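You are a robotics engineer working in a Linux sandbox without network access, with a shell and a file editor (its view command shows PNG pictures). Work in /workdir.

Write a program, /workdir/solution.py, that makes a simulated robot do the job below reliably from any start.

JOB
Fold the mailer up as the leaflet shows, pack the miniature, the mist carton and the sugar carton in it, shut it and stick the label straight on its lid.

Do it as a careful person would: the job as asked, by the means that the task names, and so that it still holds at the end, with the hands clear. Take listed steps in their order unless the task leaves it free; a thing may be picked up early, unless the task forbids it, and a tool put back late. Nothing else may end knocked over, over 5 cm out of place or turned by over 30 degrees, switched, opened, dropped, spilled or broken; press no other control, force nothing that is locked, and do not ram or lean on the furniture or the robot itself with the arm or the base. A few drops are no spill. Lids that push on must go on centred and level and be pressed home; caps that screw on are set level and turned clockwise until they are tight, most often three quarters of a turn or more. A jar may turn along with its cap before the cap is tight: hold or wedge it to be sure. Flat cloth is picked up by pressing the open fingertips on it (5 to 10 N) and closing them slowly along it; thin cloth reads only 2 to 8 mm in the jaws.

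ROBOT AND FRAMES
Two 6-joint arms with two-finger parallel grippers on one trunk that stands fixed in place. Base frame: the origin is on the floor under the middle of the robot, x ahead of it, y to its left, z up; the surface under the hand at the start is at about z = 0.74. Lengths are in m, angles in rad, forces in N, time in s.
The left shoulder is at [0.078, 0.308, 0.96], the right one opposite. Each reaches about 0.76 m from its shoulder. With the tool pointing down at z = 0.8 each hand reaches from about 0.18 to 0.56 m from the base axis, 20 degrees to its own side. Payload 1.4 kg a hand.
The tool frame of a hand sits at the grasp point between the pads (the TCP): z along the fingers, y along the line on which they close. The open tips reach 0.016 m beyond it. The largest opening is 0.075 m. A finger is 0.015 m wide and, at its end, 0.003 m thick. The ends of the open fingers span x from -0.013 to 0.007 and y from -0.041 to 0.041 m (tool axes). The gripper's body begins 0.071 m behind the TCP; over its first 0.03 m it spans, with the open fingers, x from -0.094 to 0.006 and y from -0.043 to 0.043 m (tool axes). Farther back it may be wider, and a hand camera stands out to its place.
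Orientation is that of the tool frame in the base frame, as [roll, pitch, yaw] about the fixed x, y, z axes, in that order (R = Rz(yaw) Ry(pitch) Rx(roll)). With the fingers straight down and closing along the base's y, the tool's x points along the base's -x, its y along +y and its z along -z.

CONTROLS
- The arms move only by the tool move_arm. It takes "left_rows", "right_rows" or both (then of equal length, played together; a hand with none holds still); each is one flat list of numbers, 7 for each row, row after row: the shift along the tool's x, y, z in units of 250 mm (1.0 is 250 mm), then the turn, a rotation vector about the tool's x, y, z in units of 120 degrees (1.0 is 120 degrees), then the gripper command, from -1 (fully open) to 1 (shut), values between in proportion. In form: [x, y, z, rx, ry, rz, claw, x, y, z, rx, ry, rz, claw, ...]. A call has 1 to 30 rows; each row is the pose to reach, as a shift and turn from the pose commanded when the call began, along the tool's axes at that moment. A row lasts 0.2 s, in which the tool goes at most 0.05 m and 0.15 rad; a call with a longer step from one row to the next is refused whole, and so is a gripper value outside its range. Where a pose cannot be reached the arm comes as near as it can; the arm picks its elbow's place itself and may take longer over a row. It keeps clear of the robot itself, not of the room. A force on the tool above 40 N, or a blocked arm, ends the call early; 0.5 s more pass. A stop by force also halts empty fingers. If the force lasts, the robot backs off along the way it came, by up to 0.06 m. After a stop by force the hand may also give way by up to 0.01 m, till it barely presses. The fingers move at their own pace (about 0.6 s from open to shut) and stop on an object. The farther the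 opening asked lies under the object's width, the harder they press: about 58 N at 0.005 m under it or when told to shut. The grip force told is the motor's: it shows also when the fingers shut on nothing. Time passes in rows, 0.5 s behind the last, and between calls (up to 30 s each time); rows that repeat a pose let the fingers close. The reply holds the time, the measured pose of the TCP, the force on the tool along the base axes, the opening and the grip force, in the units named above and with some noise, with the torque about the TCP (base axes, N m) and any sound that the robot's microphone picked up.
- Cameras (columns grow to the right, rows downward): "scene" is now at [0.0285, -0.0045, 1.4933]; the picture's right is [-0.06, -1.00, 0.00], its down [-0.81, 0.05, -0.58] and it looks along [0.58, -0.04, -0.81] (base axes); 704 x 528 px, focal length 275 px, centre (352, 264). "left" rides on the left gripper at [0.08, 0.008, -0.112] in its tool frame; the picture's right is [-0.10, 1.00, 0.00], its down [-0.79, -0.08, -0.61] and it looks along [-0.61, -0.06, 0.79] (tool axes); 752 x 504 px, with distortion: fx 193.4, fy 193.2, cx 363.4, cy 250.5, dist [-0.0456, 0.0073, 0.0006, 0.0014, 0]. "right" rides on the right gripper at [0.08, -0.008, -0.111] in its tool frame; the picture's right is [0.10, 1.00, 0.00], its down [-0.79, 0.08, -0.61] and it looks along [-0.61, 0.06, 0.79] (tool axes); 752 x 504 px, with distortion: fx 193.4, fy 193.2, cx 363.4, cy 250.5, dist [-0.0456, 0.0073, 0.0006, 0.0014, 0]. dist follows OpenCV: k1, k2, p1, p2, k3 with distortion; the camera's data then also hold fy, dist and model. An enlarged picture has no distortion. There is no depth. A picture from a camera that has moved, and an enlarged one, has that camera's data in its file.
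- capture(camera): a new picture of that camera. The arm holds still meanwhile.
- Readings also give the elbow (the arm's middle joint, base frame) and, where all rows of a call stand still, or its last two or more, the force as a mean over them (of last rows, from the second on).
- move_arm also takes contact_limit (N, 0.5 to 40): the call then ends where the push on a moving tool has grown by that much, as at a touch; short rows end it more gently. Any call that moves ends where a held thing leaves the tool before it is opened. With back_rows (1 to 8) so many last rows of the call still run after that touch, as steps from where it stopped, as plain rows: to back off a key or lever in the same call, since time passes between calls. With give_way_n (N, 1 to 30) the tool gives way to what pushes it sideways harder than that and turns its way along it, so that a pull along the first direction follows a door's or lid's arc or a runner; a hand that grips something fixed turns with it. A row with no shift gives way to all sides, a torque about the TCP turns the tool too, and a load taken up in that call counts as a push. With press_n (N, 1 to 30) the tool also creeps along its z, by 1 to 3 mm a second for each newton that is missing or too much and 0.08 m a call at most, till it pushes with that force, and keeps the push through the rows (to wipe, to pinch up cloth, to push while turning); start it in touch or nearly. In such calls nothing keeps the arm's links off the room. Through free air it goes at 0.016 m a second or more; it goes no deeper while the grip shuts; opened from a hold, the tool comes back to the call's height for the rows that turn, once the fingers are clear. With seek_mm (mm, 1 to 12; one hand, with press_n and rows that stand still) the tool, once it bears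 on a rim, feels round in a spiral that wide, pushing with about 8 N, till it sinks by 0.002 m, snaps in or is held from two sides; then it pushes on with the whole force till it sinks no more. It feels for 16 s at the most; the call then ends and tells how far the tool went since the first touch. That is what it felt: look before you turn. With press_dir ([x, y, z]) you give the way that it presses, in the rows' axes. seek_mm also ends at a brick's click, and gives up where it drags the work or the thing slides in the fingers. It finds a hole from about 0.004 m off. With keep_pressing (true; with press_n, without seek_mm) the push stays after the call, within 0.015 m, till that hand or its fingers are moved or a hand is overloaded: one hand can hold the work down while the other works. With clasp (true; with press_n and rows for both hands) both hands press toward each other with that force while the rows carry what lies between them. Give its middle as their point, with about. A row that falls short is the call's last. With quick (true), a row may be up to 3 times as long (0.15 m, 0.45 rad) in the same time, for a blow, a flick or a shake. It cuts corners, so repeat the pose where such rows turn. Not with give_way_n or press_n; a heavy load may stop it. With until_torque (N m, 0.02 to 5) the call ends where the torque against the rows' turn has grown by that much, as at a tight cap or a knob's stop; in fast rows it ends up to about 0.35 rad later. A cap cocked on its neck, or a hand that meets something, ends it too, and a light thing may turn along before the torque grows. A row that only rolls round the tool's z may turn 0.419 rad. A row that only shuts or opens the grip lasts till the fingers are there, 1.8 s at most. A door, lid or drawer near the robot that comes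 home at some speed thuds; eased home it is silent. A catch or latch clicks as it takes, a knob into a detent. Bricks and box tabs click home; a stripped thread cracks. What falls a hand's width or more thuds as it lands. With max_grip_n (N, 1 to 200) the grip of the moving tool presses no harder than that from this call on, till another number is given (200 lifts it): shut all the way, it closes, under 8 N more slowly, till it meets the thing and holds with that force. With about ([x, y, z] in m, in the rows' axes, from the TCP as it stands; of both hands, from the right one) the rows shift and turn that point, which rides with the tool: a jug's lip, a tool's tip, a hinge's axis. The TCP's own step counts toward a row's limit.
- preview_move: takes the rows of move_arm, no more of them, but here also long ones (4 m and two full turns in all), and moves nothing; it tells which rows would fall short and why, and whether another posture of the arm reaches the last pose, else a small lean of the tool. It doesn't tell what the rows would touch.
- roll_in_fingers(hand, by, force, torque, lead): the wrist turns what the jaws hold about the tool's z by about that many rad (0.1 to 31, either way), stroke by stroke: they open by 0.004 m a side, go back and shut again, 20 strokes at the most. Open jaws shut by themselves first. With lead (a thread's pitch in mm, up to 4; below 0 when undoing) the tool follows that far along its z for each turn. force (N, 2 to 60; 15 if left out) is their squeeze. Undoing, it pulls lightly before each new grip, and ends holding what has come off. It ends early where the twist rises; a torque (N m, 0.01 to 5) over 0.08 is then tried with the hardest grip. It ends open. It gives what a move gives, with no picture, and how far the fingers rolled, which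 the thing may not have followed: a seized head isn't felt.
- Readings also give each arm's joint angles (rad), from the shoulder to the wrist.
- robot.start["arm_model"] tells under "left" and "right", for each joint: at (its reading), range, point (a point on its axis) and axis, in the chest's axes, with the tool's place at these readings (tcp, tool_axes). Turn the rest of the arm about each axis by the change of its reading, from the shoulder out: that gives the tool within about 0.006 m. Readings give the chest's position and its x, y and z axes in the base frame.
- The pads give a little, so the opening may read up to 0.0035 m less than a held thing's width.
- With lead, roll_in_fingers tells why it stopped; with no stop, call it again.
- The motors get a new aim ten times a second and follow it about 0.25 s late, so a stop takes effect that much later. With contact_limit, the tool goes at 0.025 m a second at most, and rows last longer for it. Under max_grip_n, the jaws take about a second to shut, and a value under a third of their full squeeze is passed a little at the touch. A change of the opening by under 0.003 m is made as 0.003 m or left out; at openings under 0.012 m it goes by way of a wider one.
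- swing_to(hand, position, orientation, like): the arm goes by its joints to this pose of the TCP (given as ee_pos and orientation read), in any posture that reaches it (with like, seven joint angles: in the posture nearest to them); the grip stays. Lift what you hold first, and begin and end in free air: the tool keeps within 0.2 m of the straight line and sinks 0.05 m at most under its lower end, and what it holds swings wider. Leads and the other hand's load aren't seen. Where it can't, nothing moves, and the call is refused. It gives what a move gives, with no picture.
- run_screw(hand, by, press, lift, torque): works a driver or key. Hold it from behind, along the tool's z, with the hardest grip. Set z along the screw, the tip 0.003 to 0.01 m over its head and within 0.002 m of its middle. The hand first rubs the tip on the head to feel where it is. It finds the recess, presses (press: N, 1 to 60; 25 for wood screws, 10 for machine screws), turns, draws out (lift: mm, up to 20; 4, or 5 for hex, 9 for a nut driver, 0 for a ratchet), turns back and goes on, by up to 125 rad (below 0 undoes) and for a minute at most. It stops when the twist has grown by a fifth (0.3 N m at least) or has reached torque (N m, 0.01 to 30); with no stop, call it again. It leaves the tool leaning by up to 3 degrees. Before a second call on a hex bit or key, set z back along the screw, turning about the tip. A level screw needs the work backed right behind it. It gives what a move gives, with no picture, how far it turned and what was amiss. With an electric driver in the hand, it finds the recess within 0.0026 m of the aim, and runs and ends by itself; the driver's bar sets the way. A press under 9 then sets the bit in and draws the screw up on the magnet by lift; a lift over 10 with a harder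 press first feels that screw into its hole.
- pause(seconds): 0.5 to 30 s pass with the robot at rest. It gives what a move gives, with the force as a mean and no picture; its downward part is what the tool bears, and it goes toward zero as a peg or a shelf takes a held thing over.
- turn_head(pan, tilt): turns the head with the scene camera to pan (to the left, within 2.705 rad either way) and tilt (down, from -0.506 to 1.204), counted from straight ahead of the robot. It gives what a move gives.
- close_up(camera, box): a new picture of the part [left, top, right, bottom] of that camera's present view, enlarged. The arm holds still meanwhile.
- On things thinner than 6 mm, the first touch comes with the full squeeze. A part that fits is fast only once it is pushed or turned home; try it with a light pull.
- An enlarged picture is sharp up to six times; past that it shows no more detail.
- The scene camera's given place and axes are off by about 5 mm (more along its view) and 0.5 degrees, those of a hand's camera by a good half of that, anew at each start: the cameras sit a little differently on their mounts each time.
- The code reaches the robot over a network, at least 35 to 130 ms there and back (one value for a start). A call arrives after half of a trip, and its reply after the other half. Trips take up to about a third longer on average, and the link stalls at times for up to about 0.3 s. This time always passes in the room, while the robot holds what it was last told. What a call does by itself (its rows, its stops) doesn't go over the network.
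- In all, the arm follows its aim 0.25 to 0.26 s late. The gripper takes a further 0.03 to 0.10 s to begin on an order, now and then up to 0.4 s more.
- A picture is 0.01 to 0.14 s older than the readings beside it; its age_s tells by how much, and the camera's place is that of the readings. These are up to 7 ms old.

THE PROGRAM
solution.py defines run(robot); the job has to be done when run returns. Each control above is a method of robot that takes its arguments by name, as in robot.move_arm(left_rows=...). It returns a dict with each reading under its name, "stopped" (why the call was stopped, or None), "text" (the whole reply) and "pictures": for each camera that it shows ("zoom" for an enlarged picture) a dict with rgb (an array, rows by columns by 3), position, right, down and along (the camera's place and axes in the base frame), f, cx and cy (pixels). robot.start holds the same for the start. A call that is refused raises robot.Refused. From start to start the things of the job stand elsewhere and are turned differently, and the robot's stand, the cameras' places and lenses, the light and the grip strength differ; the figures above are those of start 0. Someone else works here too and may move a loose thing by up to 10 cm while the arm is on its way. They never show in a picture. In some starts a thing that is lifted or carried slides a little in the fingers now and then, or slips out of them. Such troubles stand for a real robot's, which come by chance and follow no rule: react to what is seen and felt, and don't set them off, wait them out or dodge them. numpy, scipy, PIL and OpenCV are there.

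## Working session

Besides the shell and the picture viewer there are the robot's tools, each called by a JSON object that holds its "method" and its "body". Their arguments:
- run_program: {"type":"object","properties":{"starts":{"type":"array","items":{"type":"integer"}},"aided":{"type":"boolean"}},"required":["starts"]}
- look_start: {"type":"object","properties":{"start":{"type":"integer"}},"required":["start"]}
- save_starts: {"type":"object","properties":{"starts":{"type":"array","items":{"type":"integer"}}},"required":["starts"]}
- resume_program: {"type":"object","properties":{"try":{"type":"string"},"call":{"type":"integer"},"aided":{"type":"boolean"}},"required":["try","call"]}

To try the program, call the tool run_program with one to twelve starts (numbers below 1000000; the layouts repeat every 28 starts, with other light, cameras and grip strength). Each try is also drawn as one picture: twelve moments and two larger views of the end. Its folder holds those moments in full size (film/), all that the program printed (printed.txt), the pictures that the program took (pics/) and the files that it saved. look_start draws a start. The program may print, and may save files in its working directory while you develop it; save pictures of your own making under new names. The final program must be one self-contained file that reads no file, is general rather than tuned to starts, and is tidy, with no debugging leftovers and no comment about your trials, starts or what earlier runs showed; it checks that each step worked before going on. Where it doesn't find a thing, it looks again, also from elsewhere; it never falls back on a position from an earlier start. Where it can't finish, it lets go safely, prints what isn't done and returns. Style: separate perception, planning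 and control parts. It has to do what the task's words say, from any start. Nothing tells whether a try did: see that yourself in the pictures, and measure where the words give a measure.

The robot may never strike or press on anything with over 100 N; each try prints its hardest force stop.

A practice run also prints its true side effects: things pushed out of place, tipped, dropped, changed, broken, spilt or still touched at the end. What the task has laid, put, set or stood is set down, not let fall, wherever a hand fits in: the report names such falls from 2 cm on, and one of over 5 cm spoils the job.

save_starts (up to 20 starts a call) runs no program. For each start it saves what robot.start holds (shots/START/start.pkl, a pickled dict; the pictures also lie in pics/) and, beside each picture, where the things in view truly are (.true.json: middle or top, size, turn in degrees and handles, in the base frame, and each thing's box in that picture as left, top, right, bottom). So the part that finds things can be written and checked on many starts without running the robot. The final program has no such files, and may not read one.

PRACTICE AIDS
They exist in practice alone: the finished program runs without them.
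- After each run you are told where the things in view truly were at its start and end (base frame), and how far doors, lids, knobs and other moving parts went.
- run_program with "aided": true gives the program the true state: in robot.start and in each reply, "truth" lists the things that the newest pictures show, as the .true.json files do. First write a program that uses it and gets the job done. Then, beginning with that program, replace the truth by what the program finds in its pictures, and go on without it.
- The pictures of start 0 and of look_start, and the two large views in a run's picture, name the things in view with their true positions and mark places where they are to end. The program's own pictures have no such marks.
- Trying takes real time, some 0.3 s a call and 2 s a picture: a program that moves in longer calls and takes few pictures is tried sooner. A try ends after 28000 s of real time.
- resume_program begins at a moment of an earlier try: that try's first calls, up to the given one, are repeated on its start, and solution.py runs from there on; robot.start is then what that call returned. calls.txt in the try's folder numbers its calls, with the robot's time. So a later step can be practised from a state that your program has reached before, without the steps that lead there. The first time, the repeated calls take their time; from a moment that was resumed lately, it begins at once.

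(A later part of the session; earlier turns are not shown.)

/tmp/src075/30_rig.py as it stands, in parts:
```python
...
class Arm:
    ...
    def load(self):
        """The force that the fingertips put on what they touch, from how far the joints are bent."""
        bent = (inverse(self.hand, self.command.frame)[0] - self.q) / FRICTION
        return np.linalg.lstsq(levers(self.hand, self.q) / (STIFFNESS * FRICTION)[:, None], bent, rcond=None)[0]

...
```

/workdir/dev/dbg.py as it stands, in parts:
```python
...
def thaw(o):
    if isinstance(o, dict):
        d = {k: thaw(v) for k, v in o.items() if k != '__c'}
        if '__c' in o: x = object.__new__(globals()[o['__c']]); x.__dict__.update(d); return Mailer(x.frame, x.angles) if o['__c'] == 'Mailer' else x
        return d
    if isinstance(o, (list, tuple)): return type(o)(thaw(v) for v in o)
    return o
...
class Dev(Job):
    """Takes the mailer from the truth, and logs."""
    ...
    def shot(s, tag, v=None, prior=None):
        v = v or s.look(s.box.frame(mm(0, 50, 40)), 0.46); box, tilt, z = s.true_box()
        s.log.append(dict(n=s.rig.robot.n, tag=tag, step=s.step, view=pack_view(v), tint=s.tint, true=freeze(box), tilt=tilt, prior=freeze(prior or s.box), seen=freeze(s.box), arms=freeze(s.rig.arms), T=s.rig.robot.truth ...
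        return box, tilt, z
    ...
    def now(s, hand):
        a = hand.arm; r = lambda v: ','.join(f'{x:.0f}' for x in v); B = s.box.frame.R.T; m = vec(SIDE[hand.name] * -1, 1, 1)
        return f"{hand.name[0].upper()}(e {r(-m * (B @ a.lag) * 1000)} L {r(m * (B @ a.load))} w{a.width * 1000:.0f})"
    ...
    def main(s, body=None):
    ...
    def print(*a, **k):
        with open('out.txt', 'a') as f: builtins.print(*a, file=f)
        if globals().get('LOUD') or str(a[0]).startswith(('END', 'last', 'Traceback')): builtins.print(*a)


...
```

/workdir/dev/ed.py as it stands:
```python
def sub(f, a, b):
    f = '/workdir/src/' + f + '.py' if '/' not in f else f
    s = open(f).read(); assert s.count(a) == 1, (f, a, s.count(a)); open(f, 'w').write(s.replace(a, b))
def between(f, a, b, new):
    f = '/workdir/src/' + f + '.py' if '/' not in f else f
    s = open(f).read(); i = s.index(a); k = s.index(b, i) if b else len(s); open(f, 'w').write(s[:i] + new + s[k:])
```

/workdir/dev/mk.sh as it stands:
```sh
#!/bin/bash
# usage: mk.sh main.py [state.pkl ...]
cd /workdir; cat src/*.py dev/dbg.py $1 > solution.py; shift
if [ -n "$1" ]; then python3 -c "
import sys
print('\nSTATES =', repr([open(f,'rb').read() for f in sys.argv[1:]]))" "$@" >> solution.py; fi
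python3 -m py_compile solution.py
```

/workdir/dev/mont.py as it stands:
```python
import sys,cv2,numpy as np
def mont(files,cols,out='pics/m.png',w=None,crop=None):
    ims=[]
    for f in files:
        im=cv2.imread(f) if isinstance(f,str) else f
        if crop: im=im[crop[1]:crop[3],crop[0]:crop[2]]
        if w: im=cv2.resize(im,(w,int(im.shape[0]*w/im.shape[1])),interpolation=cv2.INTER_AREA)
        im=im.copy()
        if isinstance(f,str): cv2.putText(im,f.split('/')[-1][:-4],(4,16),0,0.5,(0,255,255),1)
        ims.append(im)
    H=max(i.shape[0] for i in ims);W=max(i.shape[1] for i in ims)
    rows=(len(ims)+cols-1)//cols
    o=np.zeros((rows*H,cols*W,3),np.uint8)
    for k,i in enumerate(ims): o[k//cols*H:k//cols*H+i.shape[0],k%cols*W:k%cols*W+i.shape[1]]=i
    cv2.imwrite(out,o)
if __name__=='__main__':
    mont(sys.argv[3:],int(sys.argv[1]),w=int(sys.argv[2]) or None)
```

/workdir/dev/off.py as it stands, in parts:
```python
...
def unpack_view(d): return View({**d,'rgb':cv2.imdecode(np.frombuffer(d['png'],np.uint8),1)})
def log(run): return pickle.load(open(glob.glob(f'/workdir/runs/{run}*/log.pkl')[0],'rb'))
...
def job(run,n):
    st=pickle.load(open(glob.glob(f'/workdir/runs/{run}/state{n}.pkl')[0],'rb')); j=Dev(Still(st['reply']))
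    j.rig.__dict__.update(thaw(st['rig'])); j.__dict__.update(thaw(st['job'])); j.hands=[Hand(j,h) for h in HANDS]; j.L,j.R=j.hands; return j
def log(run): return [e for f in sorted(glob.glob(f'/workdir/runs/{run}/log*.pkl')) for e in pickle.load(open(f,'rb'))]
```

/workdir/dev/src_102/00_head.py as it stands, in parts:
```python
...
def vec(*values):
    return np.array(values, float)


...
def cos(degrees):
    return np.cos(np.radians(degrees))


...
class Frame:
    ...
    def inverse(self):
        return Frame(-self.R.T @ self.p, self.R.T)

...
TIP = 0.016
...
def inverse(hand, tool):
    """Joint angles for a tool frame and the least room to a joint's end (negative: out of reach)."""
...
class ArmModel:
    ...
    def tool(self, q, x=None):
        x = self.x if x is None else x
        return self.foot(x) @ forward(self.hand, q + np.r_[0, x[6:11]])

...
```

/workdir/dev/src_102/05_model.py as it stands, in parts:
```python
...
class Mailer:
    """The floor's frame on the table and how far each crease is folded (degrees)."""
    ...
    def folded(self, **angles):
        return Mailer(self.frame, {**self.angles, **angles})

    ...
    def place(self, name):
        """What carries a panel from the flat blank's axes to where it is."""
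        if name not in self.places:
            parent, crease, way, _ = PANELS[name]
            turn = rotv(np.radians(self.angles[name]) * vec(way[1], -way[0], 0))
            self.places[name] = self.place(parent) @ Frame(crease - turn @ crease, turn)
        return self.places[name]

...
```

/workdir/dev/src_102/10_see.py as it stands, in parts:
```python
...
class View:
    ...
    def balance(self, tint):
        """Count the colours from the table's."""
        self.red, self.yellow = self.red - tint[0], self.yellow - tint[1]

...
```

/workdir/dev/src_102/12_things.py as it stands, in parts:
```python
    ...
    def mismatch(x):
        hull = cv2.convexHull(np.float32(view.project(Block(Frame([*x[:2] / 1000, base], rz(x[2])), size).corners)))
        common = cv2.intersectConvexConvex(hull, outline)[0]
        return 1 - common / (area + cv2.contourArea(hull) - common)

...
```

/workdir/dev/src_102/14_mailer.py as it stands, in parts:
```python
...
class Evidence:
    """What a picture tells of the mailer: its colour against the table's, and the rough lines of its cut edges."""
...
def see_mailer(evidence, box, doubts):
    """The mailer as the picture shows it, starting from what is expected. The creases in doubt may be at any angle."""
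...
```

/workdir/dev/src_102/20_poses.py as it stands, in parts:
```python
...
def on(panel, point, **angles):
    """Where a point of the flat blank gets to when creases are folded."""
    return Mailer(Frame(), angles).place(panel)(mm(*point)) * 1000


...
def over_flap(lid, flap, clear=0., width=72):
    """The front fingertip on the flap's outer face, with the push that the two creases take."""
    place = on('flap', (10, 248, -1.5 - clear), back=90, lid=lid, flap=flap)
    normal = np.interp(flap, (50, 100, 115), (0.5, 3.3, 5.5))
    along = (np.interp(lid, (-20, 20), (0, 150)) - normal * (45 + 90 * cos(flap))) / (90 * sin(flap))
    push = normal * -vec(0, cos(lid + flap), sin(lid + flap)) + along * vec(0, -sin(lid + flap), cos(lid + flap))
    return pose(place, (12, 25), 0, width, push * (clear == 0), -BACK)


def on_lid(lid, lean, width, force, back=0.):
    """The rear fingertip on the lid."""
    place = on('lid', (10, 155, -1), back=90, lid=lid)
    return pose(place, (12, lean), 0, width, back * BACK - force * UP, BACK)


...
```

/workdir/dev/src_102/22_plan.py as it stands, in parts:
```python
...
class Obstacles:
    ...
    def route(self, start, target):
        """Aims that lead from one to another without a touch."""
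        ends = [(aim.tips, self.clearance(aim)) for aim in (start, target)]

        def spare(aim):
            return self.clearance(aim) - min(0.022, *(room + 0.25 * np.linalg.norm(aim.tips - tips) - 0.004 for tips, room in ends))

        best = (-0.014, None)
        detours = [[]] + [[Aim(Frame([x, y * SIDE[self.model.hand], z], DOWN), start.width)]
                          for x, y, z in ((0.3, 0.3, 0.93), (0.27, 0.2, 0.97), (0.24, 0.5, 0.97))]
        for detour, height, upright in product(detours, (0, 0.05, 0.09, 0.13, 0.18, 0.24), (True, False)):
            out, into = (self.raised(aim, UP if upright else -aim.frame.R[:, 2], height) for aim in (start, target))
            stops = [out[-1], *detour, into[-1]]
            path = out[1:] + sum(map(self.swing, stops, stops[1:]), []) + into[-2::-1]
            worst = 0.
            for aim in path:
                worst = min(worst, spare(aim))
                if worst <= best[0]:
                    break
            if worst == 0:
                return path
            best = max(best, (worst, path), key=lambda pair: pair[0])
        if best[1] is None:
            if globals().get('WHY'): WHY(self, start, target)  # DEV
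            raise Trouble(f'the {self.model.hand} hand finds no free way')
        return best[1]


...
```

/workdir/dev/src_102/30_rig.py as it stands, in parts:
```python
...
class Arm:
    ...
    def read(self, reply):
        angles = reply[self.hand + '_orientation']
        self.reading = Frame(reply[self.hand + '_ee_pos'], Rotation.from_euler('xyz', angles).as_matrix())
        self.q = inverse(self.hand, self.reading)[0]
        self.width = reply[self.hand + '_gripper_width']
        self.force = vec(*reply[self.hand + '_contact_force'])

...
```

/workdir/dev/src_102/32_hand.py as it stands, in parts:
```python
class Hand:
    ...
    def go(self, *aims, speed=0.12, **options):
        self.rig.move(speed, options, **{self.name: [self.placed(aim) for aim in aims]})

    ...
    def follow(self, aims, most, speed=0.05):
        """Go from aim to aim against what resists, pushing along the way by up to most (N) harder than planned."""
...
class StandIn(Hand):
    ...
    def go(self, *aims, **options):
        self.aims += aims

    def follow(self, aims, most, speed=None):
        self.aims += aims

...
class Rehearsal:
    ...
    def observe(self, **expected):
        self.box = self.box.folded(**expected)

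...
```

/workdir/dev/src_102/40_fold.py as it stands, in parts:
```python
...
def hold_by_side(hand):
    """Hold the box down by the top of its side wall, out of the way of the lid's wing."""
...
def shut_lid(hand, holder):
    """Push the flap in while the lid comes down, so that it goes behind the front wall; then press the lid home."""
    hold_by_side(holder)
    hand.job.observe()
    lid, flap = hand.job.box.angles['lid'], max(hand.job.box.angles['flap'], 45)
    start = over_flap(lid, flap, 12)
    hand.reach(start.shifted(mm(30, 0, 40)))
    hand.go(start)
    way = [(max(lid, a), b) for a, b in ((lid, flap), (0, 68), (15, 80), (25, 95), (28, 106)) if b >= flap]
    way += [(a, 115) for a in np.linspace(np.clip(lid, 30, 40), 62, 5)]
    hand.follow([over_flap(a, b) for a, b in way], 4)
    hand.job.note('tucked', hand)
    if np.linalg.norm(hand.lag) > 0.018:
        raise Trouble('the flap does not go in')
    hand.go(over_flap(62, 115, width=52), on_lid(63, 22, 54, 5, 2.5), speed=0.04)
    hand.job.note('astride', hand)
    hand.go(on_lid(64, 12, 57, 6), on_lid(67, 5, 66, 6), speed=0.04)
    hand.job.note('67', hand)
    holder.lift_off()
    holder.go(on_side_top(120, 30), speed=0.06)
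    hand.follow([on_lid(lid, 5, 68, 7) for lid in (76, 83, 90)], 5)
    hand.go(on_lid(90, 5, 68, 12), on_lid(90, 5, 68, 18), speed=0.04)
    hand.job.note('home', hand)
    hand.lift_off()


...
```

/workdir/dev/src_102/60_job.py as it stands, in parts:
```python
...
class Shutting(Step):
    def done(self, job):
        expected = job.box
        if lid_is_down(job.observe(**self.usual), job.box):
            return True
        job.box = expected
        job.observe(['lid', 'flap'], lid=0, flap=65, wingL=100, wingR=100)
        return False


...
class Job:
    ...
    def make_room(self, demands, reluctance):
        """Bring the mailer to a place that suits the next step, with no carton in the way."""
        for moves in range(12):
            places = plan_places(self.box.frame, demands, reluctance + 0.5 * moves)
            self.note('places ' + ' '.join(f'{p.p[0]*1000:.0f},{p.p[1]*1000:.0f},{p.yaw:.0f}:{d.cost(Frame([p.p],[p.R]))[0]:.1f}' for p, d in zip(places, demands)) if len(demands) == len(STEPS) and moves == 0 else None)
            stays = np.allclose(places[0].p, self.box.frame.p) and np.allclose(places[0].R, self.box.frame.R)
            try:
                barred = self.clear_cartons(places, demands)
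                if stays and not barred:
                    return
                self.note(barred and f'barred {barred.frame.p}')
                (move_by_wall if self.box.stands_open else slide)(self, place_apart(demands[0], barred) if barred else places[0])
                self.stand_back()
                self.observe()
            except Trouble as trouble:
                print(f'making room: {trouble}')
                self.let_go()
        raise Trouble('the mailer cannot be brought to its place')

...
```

View /workdir/pics/m.png

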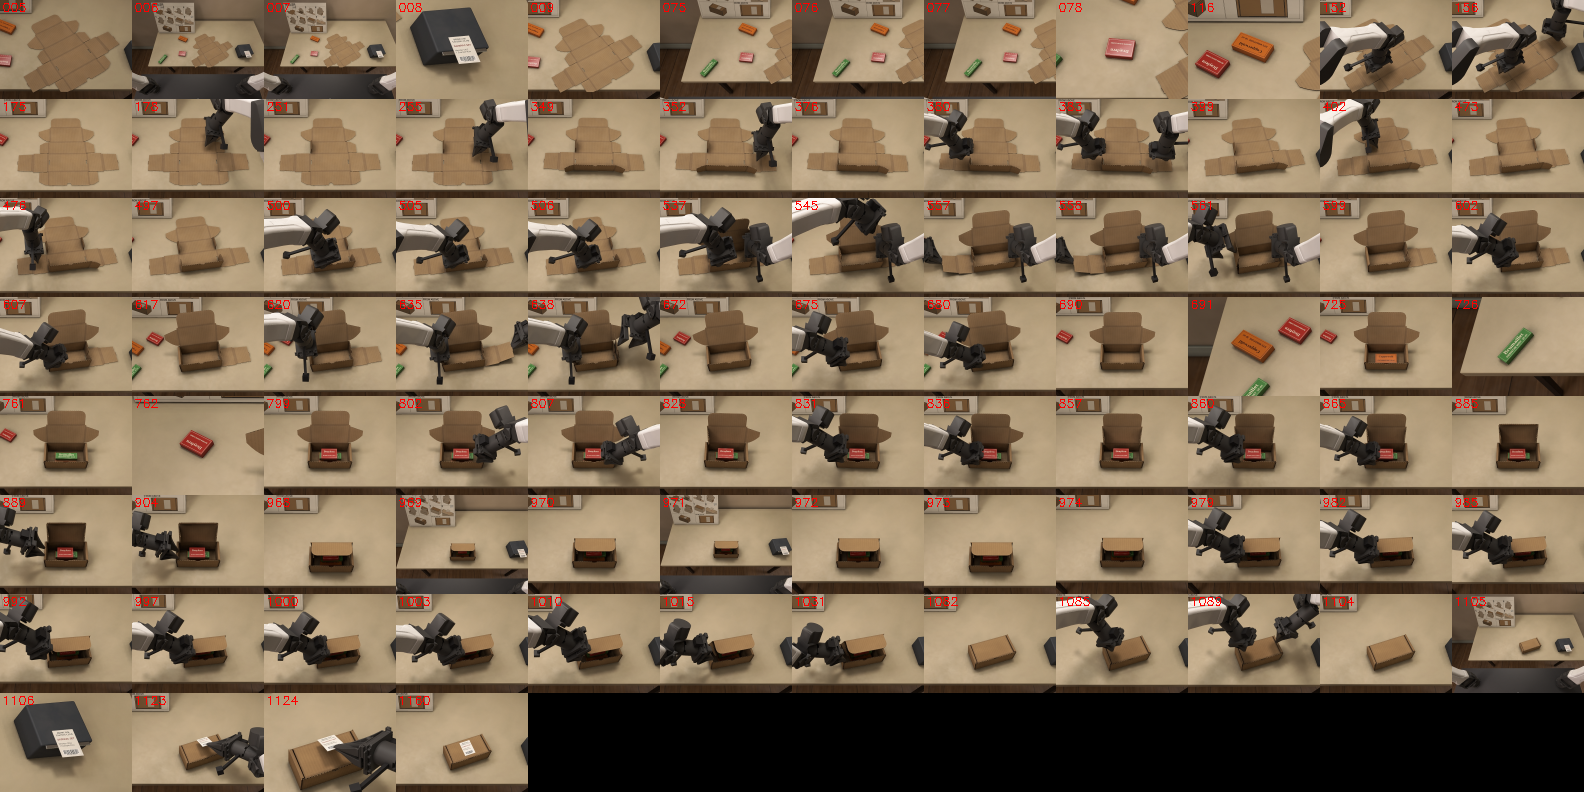

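```bash
cd /workdir && python3 - <<'E'
import cv2,glob,json,numpy as np
num=lambda f:int(f.split('/')[-1].split('_')[0])
for run in ('096','102'):
  for d in sorted(glob.glob(f'/workdir/runs/{run}_start*')):
    fs=sorted(glob.glob(d+'/pics/*_zoom.json'),key=num); F=[(num(f),json.load(open(f))['f']) for f in fs]
    print(d.split('/')[-1],[n for n,f in F if 470<f<640 and n>100],end=' | ')
fs=sorted(glob.glob('/workdir/runs/102_start20/pics/*_zoom.png'),key=num); print([num(f) for f in fs[-24:]])
E
python3 - <<'E'
import cv2,glob,json,numpy as np
num=lambda f:int(f.split('/')[-1].split('_')[0])
ims=[]
def add(f):
    im=cv2.imread(f)[90:450,130:560].copy(); cv2.putText(im,f.split('/')[-3][4:]+' '+str(num(f)),(4,16),0,0.6,(0,0,255),2); ims.append(im)
for n in (904,968,1031): add(f'/workdir/runs/102_start21/pics/{n}_zoom.png')
fs=sorted(glob.glob('/workdir/runs/102_start20/pics/*_zoom.png'),key=num)
k=[i for i,f in enumerate(fs) if num(f)>800 and 470<json.load(open(f[:-4]+'.json'))['f']<640][0]
for i in (k-3,k-2,k-1): add(fs[i])
cv2.imwrite('/workdir/pics/m.png',np.vstack([np.hstack(ims[:3]),np.hstack(ims[3:])]))
E
```

```text
096_start280 [] | 096_start281 [] | 096_start282 [] | 096_start283 [] | 096_start287 [] | 096_start288 [] | 096_start290 [] | 096_start291 [] | 096_start293 [206, 395, 397] | 096_start295 [] | 096_start297 [] | 096_start299 [] | 102_start20 [1021, 1023, 1030, 1032, 1035, 1037, 1042, 1044, 1061, 1063, 1111, 1113, 1136, 1139, 1175, 1177] | 102_start21 [969, 971] | 102_start22 [] | 102_start23 [] | 102_start24 [] | 102_start25 [] | 102_start26 [] | 102_start27 [] | 102_start338 [] | 102_start343 [302, 304] | 102_start351 [] | 102_start355 [] | [1045, 1060, 1061, 1062, 1063, 1064, 1110, 1111, 1112, 1113, 1114, 1115, 1116, 1135, 1136, 1137, 1139, 1140, 1141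, 1174, 1175, 1176, 1177, 1178]
```

View /workdir/pics/m.png

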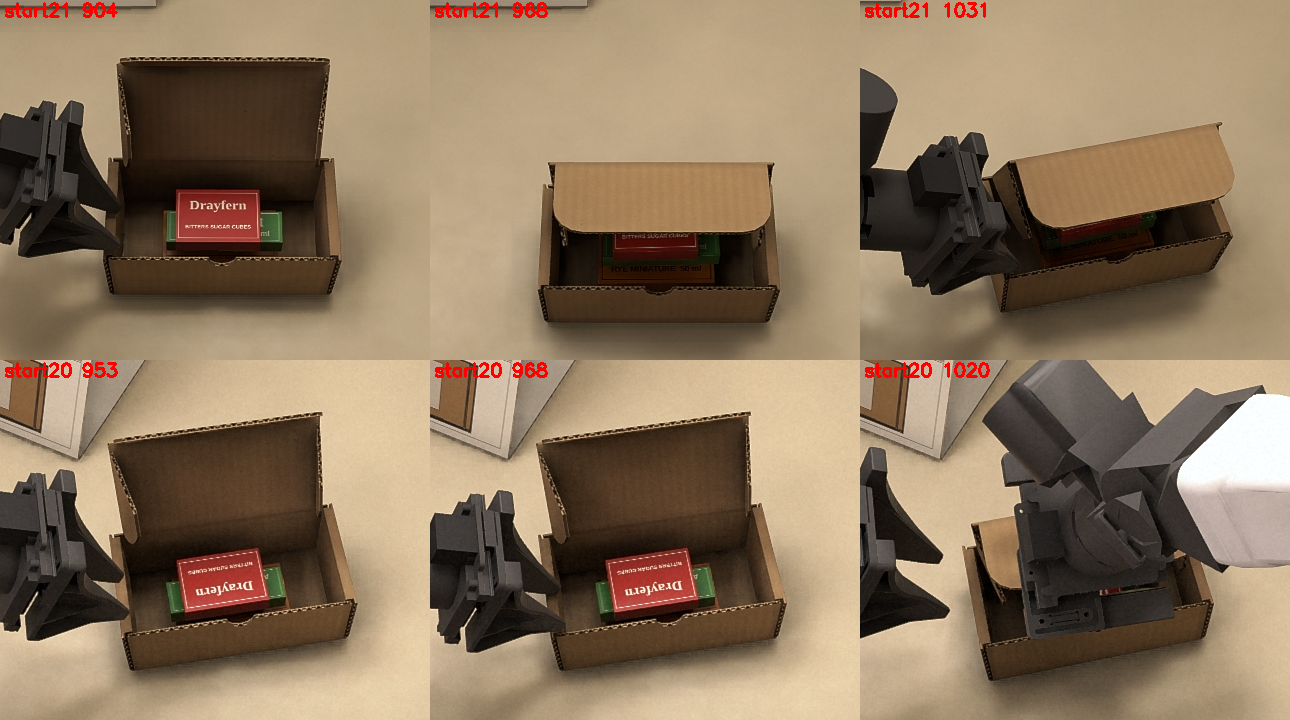

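```bash
cd /workdir && python3 - <<'E'
exec(open('/workdir/dev/off.py').read())
out=[]
for d in sorted(glob.glob('/workdir/runs/087_start*')+glob.glob('/workdir/runs/098_start*')):
    L=log(d.split('/')[-1])
    for i,e in enumerate(L):
        if e['tag']=='tucked':
            T=e['T']; seen=thaw(e['seen']); arm=thaw(e['arms'])['right']
            tb=thaw(e['true']) if e['true'] else seen
            if 'lid' not in T or 'tuck flap' not in T: continue
            box=Mailer(tb.frame,{'back':90,'lid':T['lid']['now'],'flap':T['tuck flap']['now']})
            tips=[box.place('flap').inverse()(arm.tool(vec(0,s*(arm.width/2+.0015),TIP)))*1000 for s in (1,-1)]
            t=min(tips,key=lambda t:abs(t[2]))
            out.append(f"{d.split('start')[-1]}: lid {T['lid']['now']:.0f} fl {T['tuck flap']['now']:.0f} tip {t[1]:.0f},{t[2]:.0f} from {seen.angles['lid']:.0f},{seen.angles['flap']:.0f}")
print(' | '.join(out))
E
cat > dev/n2.py <<'E'

LOUD = True
def run(robot):
    s = Dev(robot); s.last = 13
    def trace(hand, extra, way):
        s.shot('f'); T = s.rig.robot.truth; a = hand.arm
        if 'lid' in T and 'tuck flap' in T:
            box = Mailer(s.box.frame, {'back': 90, 'lid': T['lid']['now'], 'flap': T['tuck flap']['now']})
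            t = max((box.place('flap').inverse()(a.tool(vec(0, k * (a.width / 2 + .0015), TIP))) * 1000 for k in (1, -1)), key=lambda t: t[1] - t[2])
            print(s.rig.robot.n, f"lid {T['lid']['now']:.0f} fl {T['tuck flap']['now']:.0f} tip {t[1]:.0f},{t[2]:.0f} x {extra:.1f}", s.now(hand))
    s.trace = trace
    def body():
        s.observe(); hold_by_side(s.L); s.verbose = False
        globals()['hold_by_side'] = lambda h: None
        shut_lid(s.R, s.L)
    s.verbose = False
    s.main(body)
E
sh dev/mk.sh dev/n2.py runs/098_start326/state938.pkl
```

```text
144: lid 60 fl 115 tip 248,2 from -18,54 | 151: lid 61 fl 115 tip 246,3 from -20,56 | 154: lid 59 fl 115 tip 250,3 from -19,54 | 156: lid 54 fl 115 tip 256,1 from -20,52 | 17: lid 66 fl 115 tip 241,2 from -20,54 | 173: lid 59 fl 115 tip 249,3 from -19,54 | 174: lid 20 fl 65 tip 167,33 from -20,57 | 174: lid 29 fl 97 tip 274,32 from 24,9 | 174: lid 57 fl 115 tip 252,2 from 24,70 | 177: lid 55 fl 115 tip 256,4 from -20,53 | 186: lid 66 fl 115 tip 239,3 from -22,58 | 187: lid 61 fl 115 tip 250,4 from -18,53 | 33: lid 62 fl 115 tip 249,3 from -18,54 | 8: lid 68 fl 115 tip 238,3 from -22,58 | 288: lid 64 fl 115 tip 244,2 from -20,54 | 291: lid 66 fl 115 tip 241,3 from -20,54 | 297: lid 60 fl 115 tip 248,1 from -19,53 | 308: lid 57 fl 115 tip 251,2 from -15,45 | 309: lid 58 fl 115 tip 256,3 from -20,56 | 312: lid 54 fl 115 tip 260,1 from -20,58 | 313: lid 60 fl 115 tip 248,3 from -19,55 | 314: lid 55 fl 115 tip 257,2 from -18,53 | 316: lid 59 fl 115 tip 249,2 from -20,56 | 322: lid 60 fl 115 tip 246,4 from -19,54 | 325: lid 54 fl 115 tip 256,2 from -21,56 | 326: lid 17 fl 65 tip 165,32 from -16,48 | 326: lid 58 fl 115 tip 252,2 from 20,15
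```

{"method": "resume_program", "body": {"try": "098_start326", "call": 938, "aided": true}}

```text
start 326: the program crashed; ended at 1076 s after 81 calls; force stops 0; side effects: none; picture: runs/103_start326/film.png
truly, at the start (base frame, m): mailer middle [0.381, -0.032, 0.741], turned -90.0 degrees; miniature middle [0.473, 0.344, 0.75], turned -97.0 degrees; mailer inside top [0.385, -0.032, 0.743], turned -90.0 degrees; mist carton middle [0.583, 0.349, 0.748], turned -86.0 degrees; sugar carton middle [0.518, 0.23, 0.748], turned 171.0 degrees; label middle [0.421, -0.379, 0.815], turned -108.0 degrees; mailer front wall middle [0.302, -0.032, 0.741], turned to 0.0 degrees (shut 90.0, open 0.0); mailer right front ear middle [0.302, -0.142, 0.741], turned to -0.0 degrees (shut 90.0, open 0.0); mailer left front ear middle [0.304, 0.078, 0.741], turned to -0.0 degrees (shut 90.0, open 0.0); mailer right outer wall middle [0.381, -0.159, 0.741], turned to -0.0 degrees (shut 90.0, open 0.0); mailer right wall top middle [0.38, -0.196, 0.741], turned to -0.0 degrees (shut 90.0, open 0.0); mailer left outer wall middle [0.382, 0.095, 0.741], turned to -0.0 degrees (shut 90.0, open 0.0); mailer back wall middle [0.462, -0.033, 0.741], turned to -0.0 degrees (shut 90.0, open 0.0); mailer right inner wall middle [0.38, -0.232, 0.741], turned to -0.0 degrees (shut 90.0, open 0.0); mailer right back ear middle [0.459, -0.143, 0.741], turned to 0.0 degrees (shut 90.0, open 0.0); mailer left wall top middle [0.382, 0.132, 0.741], turned to -0.0 degrees (shut 90.0, open 0.0)
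truly, at the end (base frame, m): mailer middle [0.423, -0.035, 0.741], turned -86.0 degrees; miniature middle [0.423, -0.03, 0.753], turned -86.0 degrees; mailer inside top [0.427, -0.034, 0.743], turned -86.0 degrees; sugar carton middle [0.419, -0.033, 0.788], turned 94.0 degrees; mailer lid middle [0.424, -0.035, 0.806], turned to 91.5 degrees (shut 90.0, open 0.0); mailer left wall top middle [0.417, 0.055, 0.809], turned to 81.8 degrees (shut 90.0, open 0.0); mailer tuck flap middle [0.38, -0.038, 0.774], turned to 88.1 degrees (shut 90.0, open 0.0); mailer front wall middle [0.377, -0.038, 0.775], turned to 89.2 degrees (shut 90.0, open 0.0); mailer left front ear middle [0.39, 0.053, 0.774], turned to 89.7 degrees (shut 90.0, open 0.0); mailer left outer wall middle [0.416, 0.059, 0.775], turned to 89.7 degrees (shut 90.0, open 0.0); mailer right wall top middle [0.43, -0.125, 0.809], turned to 82.0 degrees (shut 90.0, open 0.0); mailer left inner wall middle [0.417, 0.051, 0.777], turned to 97.5 degrees (shut 90.0, open 0.0); mailer left lid wing middle [0.42, 0.043, 0.783], turned to 100.3 degrees (shut 90.0, open 0.0); mailer right lid wing middle [0.432, -0.112, 0.783], turned to 100.5 degrees (shut 90.0, open 0.0); mailer left back ear middle [0.442, 0.057, 0.773], turned to 89.9 degrees (shut 90.0, open 0.0); mailer right front ear middle [0.404, -0.127, 0.774], turned to 89.4 degrees (shut 90.0, open 0.0)
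truly, parts that move: mailer front wall turns from 90 (shut) to 0 (open) degrees: 0 at the start, 0 to 147.1 on the way, 89.2 at the end; mailer right front ear turns from 90 (shut) to 0 (open) degrees: -0 at the start, -27.9 to 155.8 on the way, 89.4 at the end; mailer left front ear turns from 90 (shut) to 0 (open) degrees: -0 at the start, -27.9 to 153.4 on the way, 89.7 at the end; mailer right outer wall turns from 90 (shut) to 0 (open) degrees: -0 at the start, -0 to 90 on the way, 89.6 at the end; mailer right wall top turns from 90 (shut) to 0 (open) degrees: -0 at the start, -0.1 to 98.3 on the way, 82 at the end; mailer left outer wall turns from 90 (shut) to 0 (open) degrees: -0 at the start, -5.9 to 90.4 on the way, 89.7 at the end; mailer back wall turns from 90 (shut) to 0 (open) degrees: -0 at the start, -0.3 to 91.2 on the way, 91.2 at the end; mailer right inner wall turns from 90 (shut) to 0 (open) degrees: -0 at the start, -0 to 110.4 on the way, 97.3 at the end
965 lid -17 fl 57 tip 229,-75 x -0.2 R(e 0,-1,-3 L -0,0,0 w72)
968 lid -3 fl 69 tip 201,-56 x 0.1 R(e 0,2,0 L -0,-1,-0 w72)
971 lid 17 fl 78 tip 249,0 x -0.4 R(e 0,-4,-3 L 0,0,-1 w72)
974 lid 24 fl 94 tip 249,0 x -0.2 R(e 1,1,1 L -0,1,-2 w72)
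977 lid 27 fl 106 tip 248,-0 x -0.5 R(e 2,2,-0 L -0,4,-6 w72)
980 lid 29 fl 115 tip 247,-1 x -0.4 R(e 1,2,1 L -1,6,-8 w72)
983 lid 36 fl 115 tip 247,1 x 0.1 R(e 2,3,3 L -1,5,-5 w72)
986 lid 41 fl 115 tip 252,1 x 0.6 R(e 3,2,2 L -1,5,-4 w72)
989 lid 47 fl 115 tip 258,1 x 0.7 R(e 3,1,0 L -1,6,-4 w72)
992 lid 55 fl 115 tip 257,2 x 0.9 R(e 3,2,1 L -1,6,-3 w72)
1003 lid 65 fl 107 tip 238,-9 x -0.4 R(e 0,13,-0 L -1,-2,-8 w69)
1006 lid 66 fl 106 tip 239,-10 x -0.9 R(e 1,13,-1 L -1,-2,-7 w69)
1009 lid 66 fl 106 tip 238,-9 x -1.0 R(e 0,14,-0 L -1,-2,-7 w69)
1012 lid 74 fl 103 tip 230,-10 x -1.0 R(e 0,13,0 L -1,-1,-8 w69)
1015 lid 85 fl 94 tip 218,-9 x -1.0 R(e 0,12,-1 L -1,-2,-7 w69)
Traceback (most recent call last):
  File "solution.py", line 2742, in run
    s.main(body)
    ~~~~~~^^^^^^
  File "solution.py", line 2696, in main
    s.keep(); print('last state', s.rig.robot.n, 't', s.rig.reply['t'])
    ~~~~~~^^
  File "solution.py", line 2647, in keep
    pickle.dump(st, open(f'state{s.rig.robot.n}.pkl', 'wb'))
    ~~~~~~~~~~~^^^^^^^^^^^^^^^^^^^^^^^^^^^^^^^^^^^^^^^^^^^^^
AttributeError: Can't get local object 'run.<locals>.trace'
```

```bash
cd /workdir && python3 - <<'E'
exec(open('/workdir/dev/ed.py').read())
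sub('20_poses',"on('flap', (10, 248, -1.5 - clear)","on('flap', (10, 245, -1.5 - clear)")
sub('20_poses',"(0.5, 3.3, 5.5))","(0.5, 3.5, 5.5))")
sub('20_poses',"normal * (45 + 90 * cos(flap))","normal * (42 + 90 * cos(flap))")
sub('40_fold','''    """Push the flap in while the lid comes down, so that it goes behind the front wall; then press the lid home."""''',
'''    """Fold the flap in, bring it down behind the front wall with the jaws astride it and the lid, and press the lid home."""''')
sub('40_fold','''    way = [(max(lid, a), b) for a, b in ((lid, flap), (0, 68), (15, 80), (25, 95), (28, 106)) if b >= flap]
    way += [(a, 115) for a in np.linspace(np.clip(lid, 30, 40), 62, 5)]
    hand.follow([over_flap(a, b) for a, b in way], 4)
''','''    way = [over_flap(max(lid, a), b) for a, b in ((lid, flap), (0, 68), (15, 80), (25, 95), (28, 106)) if b >= flap]
    way += [over_flap(a, 115, width=52) for a in np.linspace(np.clip(lid, 30, 40), 62, 5)]
    hand.follow(way, 4)
''')
sub('40_fold',"hand.go(over_flap(62, 115, width=52), on_lid(63, 22, 54, 5, 2.5), speed=0.04)","hand.go(on_lid(63, 22, 54, 5, 2.5), speed=0.04)")
sub('60_job',"job.observe(['lid', 'flap'], lid=0, flap=65, wingL=100, wingR=100)","job.observe(['lid'], lid=15, flap=65, wingL=100, wingR=100)")
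sub('60_job','''        """Bring the mailer to a place that suits the next step, with no carton in the way."""
''','''        """Bring the mailer to a place that suits the next step, with no carton in the way. A half shut one offers no hold."""
        if self.box.stands_open and self.box.angles['lid'] > 5 and self.box.angles['flap'] > 30:
            return
''')
t=open('/workdir/dev/n2.py').read()
t=t.replace("    s.trace = trace\n","    Dev.trace = staticmethod(trace)\n").replace("t = max(","t = min(").replace("key=lambda t: t[1] - t[2])","key=lambda t: abs(t[1] - 245) + abs(t[2]))")
t=t.replace("        shut_lid(s.R, s.L)\n","        s.verbose = True; shut_lid(s.R, s.L)\n")
open('/workdir/dev/n2.py','w').write(t)
E
sh dev/mk.sh dev/n2.py runs/098_start326/state938.pkl
python3 - <<'E'
exec(open('/workdir/dev/off.py').read())
for run in ('098_start326','087_start174'):
    j=job(run,min(int(f.split('state')[-1][:-4]) for f in glob.glob(f'/workdir/runs/{run}/state*.pkl')))
    L=log(run); k=[i for i,e in enumerate(L) if e['tag']=='tucked']
    for e in L[k[0]:k[-1]]:
        if e['tag']=='observe':
            v=unpack_view(e['view']); v.balance(e['tint']); ev=Evidence(v,j.table,[p for a in thaw(e['arms']).values() for p in a.parts])
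            b=see_mailer(ev,thaw(L[k[0]]['seen']).folded(lid=15,flap=65,wingL=100,wingR=100),['lid'])
            print(e['n'],round(b.angles['lid']),round(b.angles['flap']),round(ev.mismatch(b),2),end=' | ')
E
```

```text
1003 20 65 0.04 | 1014 20 65 0.03 | 1015 20 64 0.03 | 1018 20 65 0.02 | 1032 20 64 0.03 | 1030 24 66 0.03 | 1041 23 73 0.01 | 1042 24 69 0.01 | 1045 24 72 0.01 | 1063 24 66 0.01 | 1111 25 68 0.02 | 1122 24 68 0.01 | 1123 24 70 0.01 | 1126 24 69 0.01 | 1142 24 68 0.01 | 
```

{"method": "resume_program", "body": {"try": "098_start326", "call": 938, "aided": true}}

```text
start 326: the program ran to its end; ended at 1075 s after 78 calls; force stops 0; side effects: none; picture: runs/104_start326/film.png
truly, at the start (base frame, m): mailer middle [0.381, -0.032, 0.741], turned -90.0 degrees; miniature middle [0.473, 0.344, 0.75], turned -97.0 degrees; mailer inside top [0.385, -0.032, 0.743], turned -90.0 degrees; mist carton middle [0.583, 0.349, 0.748], turned -86.0 degrees; sugar carton middle [0.518, 0.23, 0.748], turned 171.0 degrees; label middle [0.421, -0.379, 0.815], turned -108.0 degrees; mailer front wall middle [0.302, -0.032, 0.741], turned to 0.0 degrees (shut 90.0, open 0.0); mailer right front ear middle [0.302, -0.142, 0.741], turned to -0.0 degrees (shut 90.0, open 0.0); mailer left front ear middle [0.304, 0.078, 0.741], turned to -0.0 degrees (shut 90.0, open 0.0); mailer right outer wall middle [0.381, -0.159, 0.741], turned to -0.0 degrees (shut 90.0, open 0.0); mailer right wall top middle [0.38, -0.196, 0.741], turned to -0.0 degrees (shut 90.0, open 0.0); mailer left outer wall middle [0.382, 0.095, 0.741], turned to -0.0 degrees (shut 90.0, open 0.0); mailer back wall middle [0.462, -0.033, 0.741], turned to -0.0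 degrees (shut 90.0, open 0.0); mailer right inner wall middle [0.38, -0.232, 0.741], turned to -0.0 degrees (shut 90.0, open 0.0); mailer right back ear middle [0.459, -0.143, 0.741], turned to 0.0 degrees (shut 90.0, open 0.0); mailer left wall top middle [0.382, 0.132, 0.741], turned to -0.0 degrees (shut 90.0, open 0.0)
truly, at the end (base frame, m): mailer middle [0.419, -0.034, 0.741], turned -88.0 degrees; sugar carton middle [0.416, -0.033, 0.788], turned 92.0 degrees; label middle [0.421, -0.379, 0.815], turned -108.0 degrees; mailer lid middle [0.419, -0.034, 0.806], turned to 91.5 degrees (shut 90.0, open 0.0); mailer left wall top middle [0.416, 0.056, 0.809], turned to 81.7 degrees (shut 90.0, open 0.0); mailer tuck flap middle [0.375, -0.036, 0.774], turned to 88.1 degrees (shut 90.0, open 0.0); mailer front wall middle [0.372, -0.036, 0.775], turned to 89.2 degrees (shut 90.0, open 0.0); mailer right wall top middle [0.422, -0.125, 0.809], turned to 82.0 degrees (shut 90.0, open 0.0); mailer left outer wall middle [0.416, 0.059, 0.775], turned to 89.7 degrees (shut 90.0, open 0.0); mailer left inner wall middle [0.416, 0.052, 0.777], turned to 97.6 degrees (shut 90.0, open 0.0); mailer left lid wing middle [0.419, 0.043, 0.783], turned to 100.3 degrees (shut 90.0, open 0.0); mailer right lid wing middle [0.424, -0.112, 0.783], turned to 100.6 degrees (shut 90.0, open 0.0); mailer right front ear middle [0.395, -0.125, 0.774], turned to 89.4 degrees (shut 90.0, open 0.0); mailer right inner wall middle [0.422, -0.121, 0.777], turned to 97.4 degrees (shut 90.0, open 0.0); mailer back wall middle [0.465, -0.033, 0.775], turned to 91.1 degrees (shut 90.0, open 0.0); mailer right outer wall middle [0.422, -0.128, 0.775], turned to 89.6 degrees (shut 90.0, open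 0.0)
truly, parts that move: mailer front wall turns from 90 (shut) to 0 (open) degrees: 0 at the start, 0 to 90 on the way, 89.2 at the end; mailer right front ear turns from 90 (shut) to 0 (open) degrees: -0 at the start, -0 to 89.4 on the way, 89.4 at the end; mailer left front ear turns from 90 (shut) to 0 (open) degrees: -0 at the start, -0 to -0 on the way, -0 at the end; mailer right outer wall turns from 90 (shut) to 0 (open) degrees: -0 at the start, -0 to 89.6 on the way, 89.6 at the end; mailer right wall top turns from 90 (shut) to 0 (open) degrees: -0 at the start, -0 to 82 on the way, 82 at the end; mailer left outer wall turns from 90 (shut) to 0 (open) degrees: -0 at the start, -0 to 90.4 on the way, 89.7 at the end; mailer back wall turns from 90 (shut) to 0 (open) degrees: -0 at the start, -0 to 91.2 on the way, 91.1 at the end; mailer right inner wall turns from 90 (shut) to 0 (open) degrees: -0 at the start, -0 to 97.4 on the way, 97.4 at the end
961 lid -17 fl 57 tip 245,-3 x -0.2 R(e 0,-1,-3 L -0,0,1 w72)
964 lid -2 fl 68 tip 247,0 x 0.1 R(e 1,2,0 L -0,-0,-1 w72)
967 lid 17 fl 78 tip 246,0 x -0.5 R(e 0,-4,-4 L 0,0,-1 w72)
970 lid 24 fl 93 tip 246,-0 x -0.1 R(e 1,1,2 L -0,1,-2 w72)
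973 lid 28 fl 106 tip 245,-0 x -0.8 R(e 2,1,-2 L -0,3,-5 w72)
976 lid 29 fl 115 tip 244,0 x -0.7 R(e 3,2,1 L -1,5,-5 w52)
979 lid 40 fl 115 tip 243,0 x -1.0 R(e 3,1,-1 L -0,5,-4 w52)
982 lid 43 fl 115 tip 243,1 x 0.1 R(e 3,4,5 L -1,6,-4 w52)
985 lid 46 fl 115 tip 243,1 x 0.4 R(e 3,3,2 L -1,5,-4 w52)
988 lid 55 fl 115 tip 243,1 x 0.2 R(e 3,3,0 L -1,5,-4 w52)
991 lid 62 fl 115 tip 243,2 x 0.7 R(e 3,3,2 L -1,6,-3 w52)
 992 tucked R(e 3,3,2 L -1,6,-3 w52) Lid=62 Fl=115 
 995 astride R(e 1,4,1 L -0,3,-8 w52) Lid=59 
 998 67 R(e 1,7,-1 L -0,-2,-6 w66) Fl=109 
1005 lid 71 fl 104 tip 230,-16 x -0.7 R(e 1,6,-2 L -1,-1,-8 w69)
1008 lid 81 fl 98 tip 220,-16 x -1.0 R(e 1,6,-2 L -1,-1,-8 w69)
1011 lid 91 fl 88 tip 209,-15 x -1.0 R(e 1,6,-3 L -1,-1,-7 w69)
 1014 home R(e 1,3,-6 L -0,-1,-19 w69) Lid=92 Fl=88 
last state 1016 t 1074.7
```

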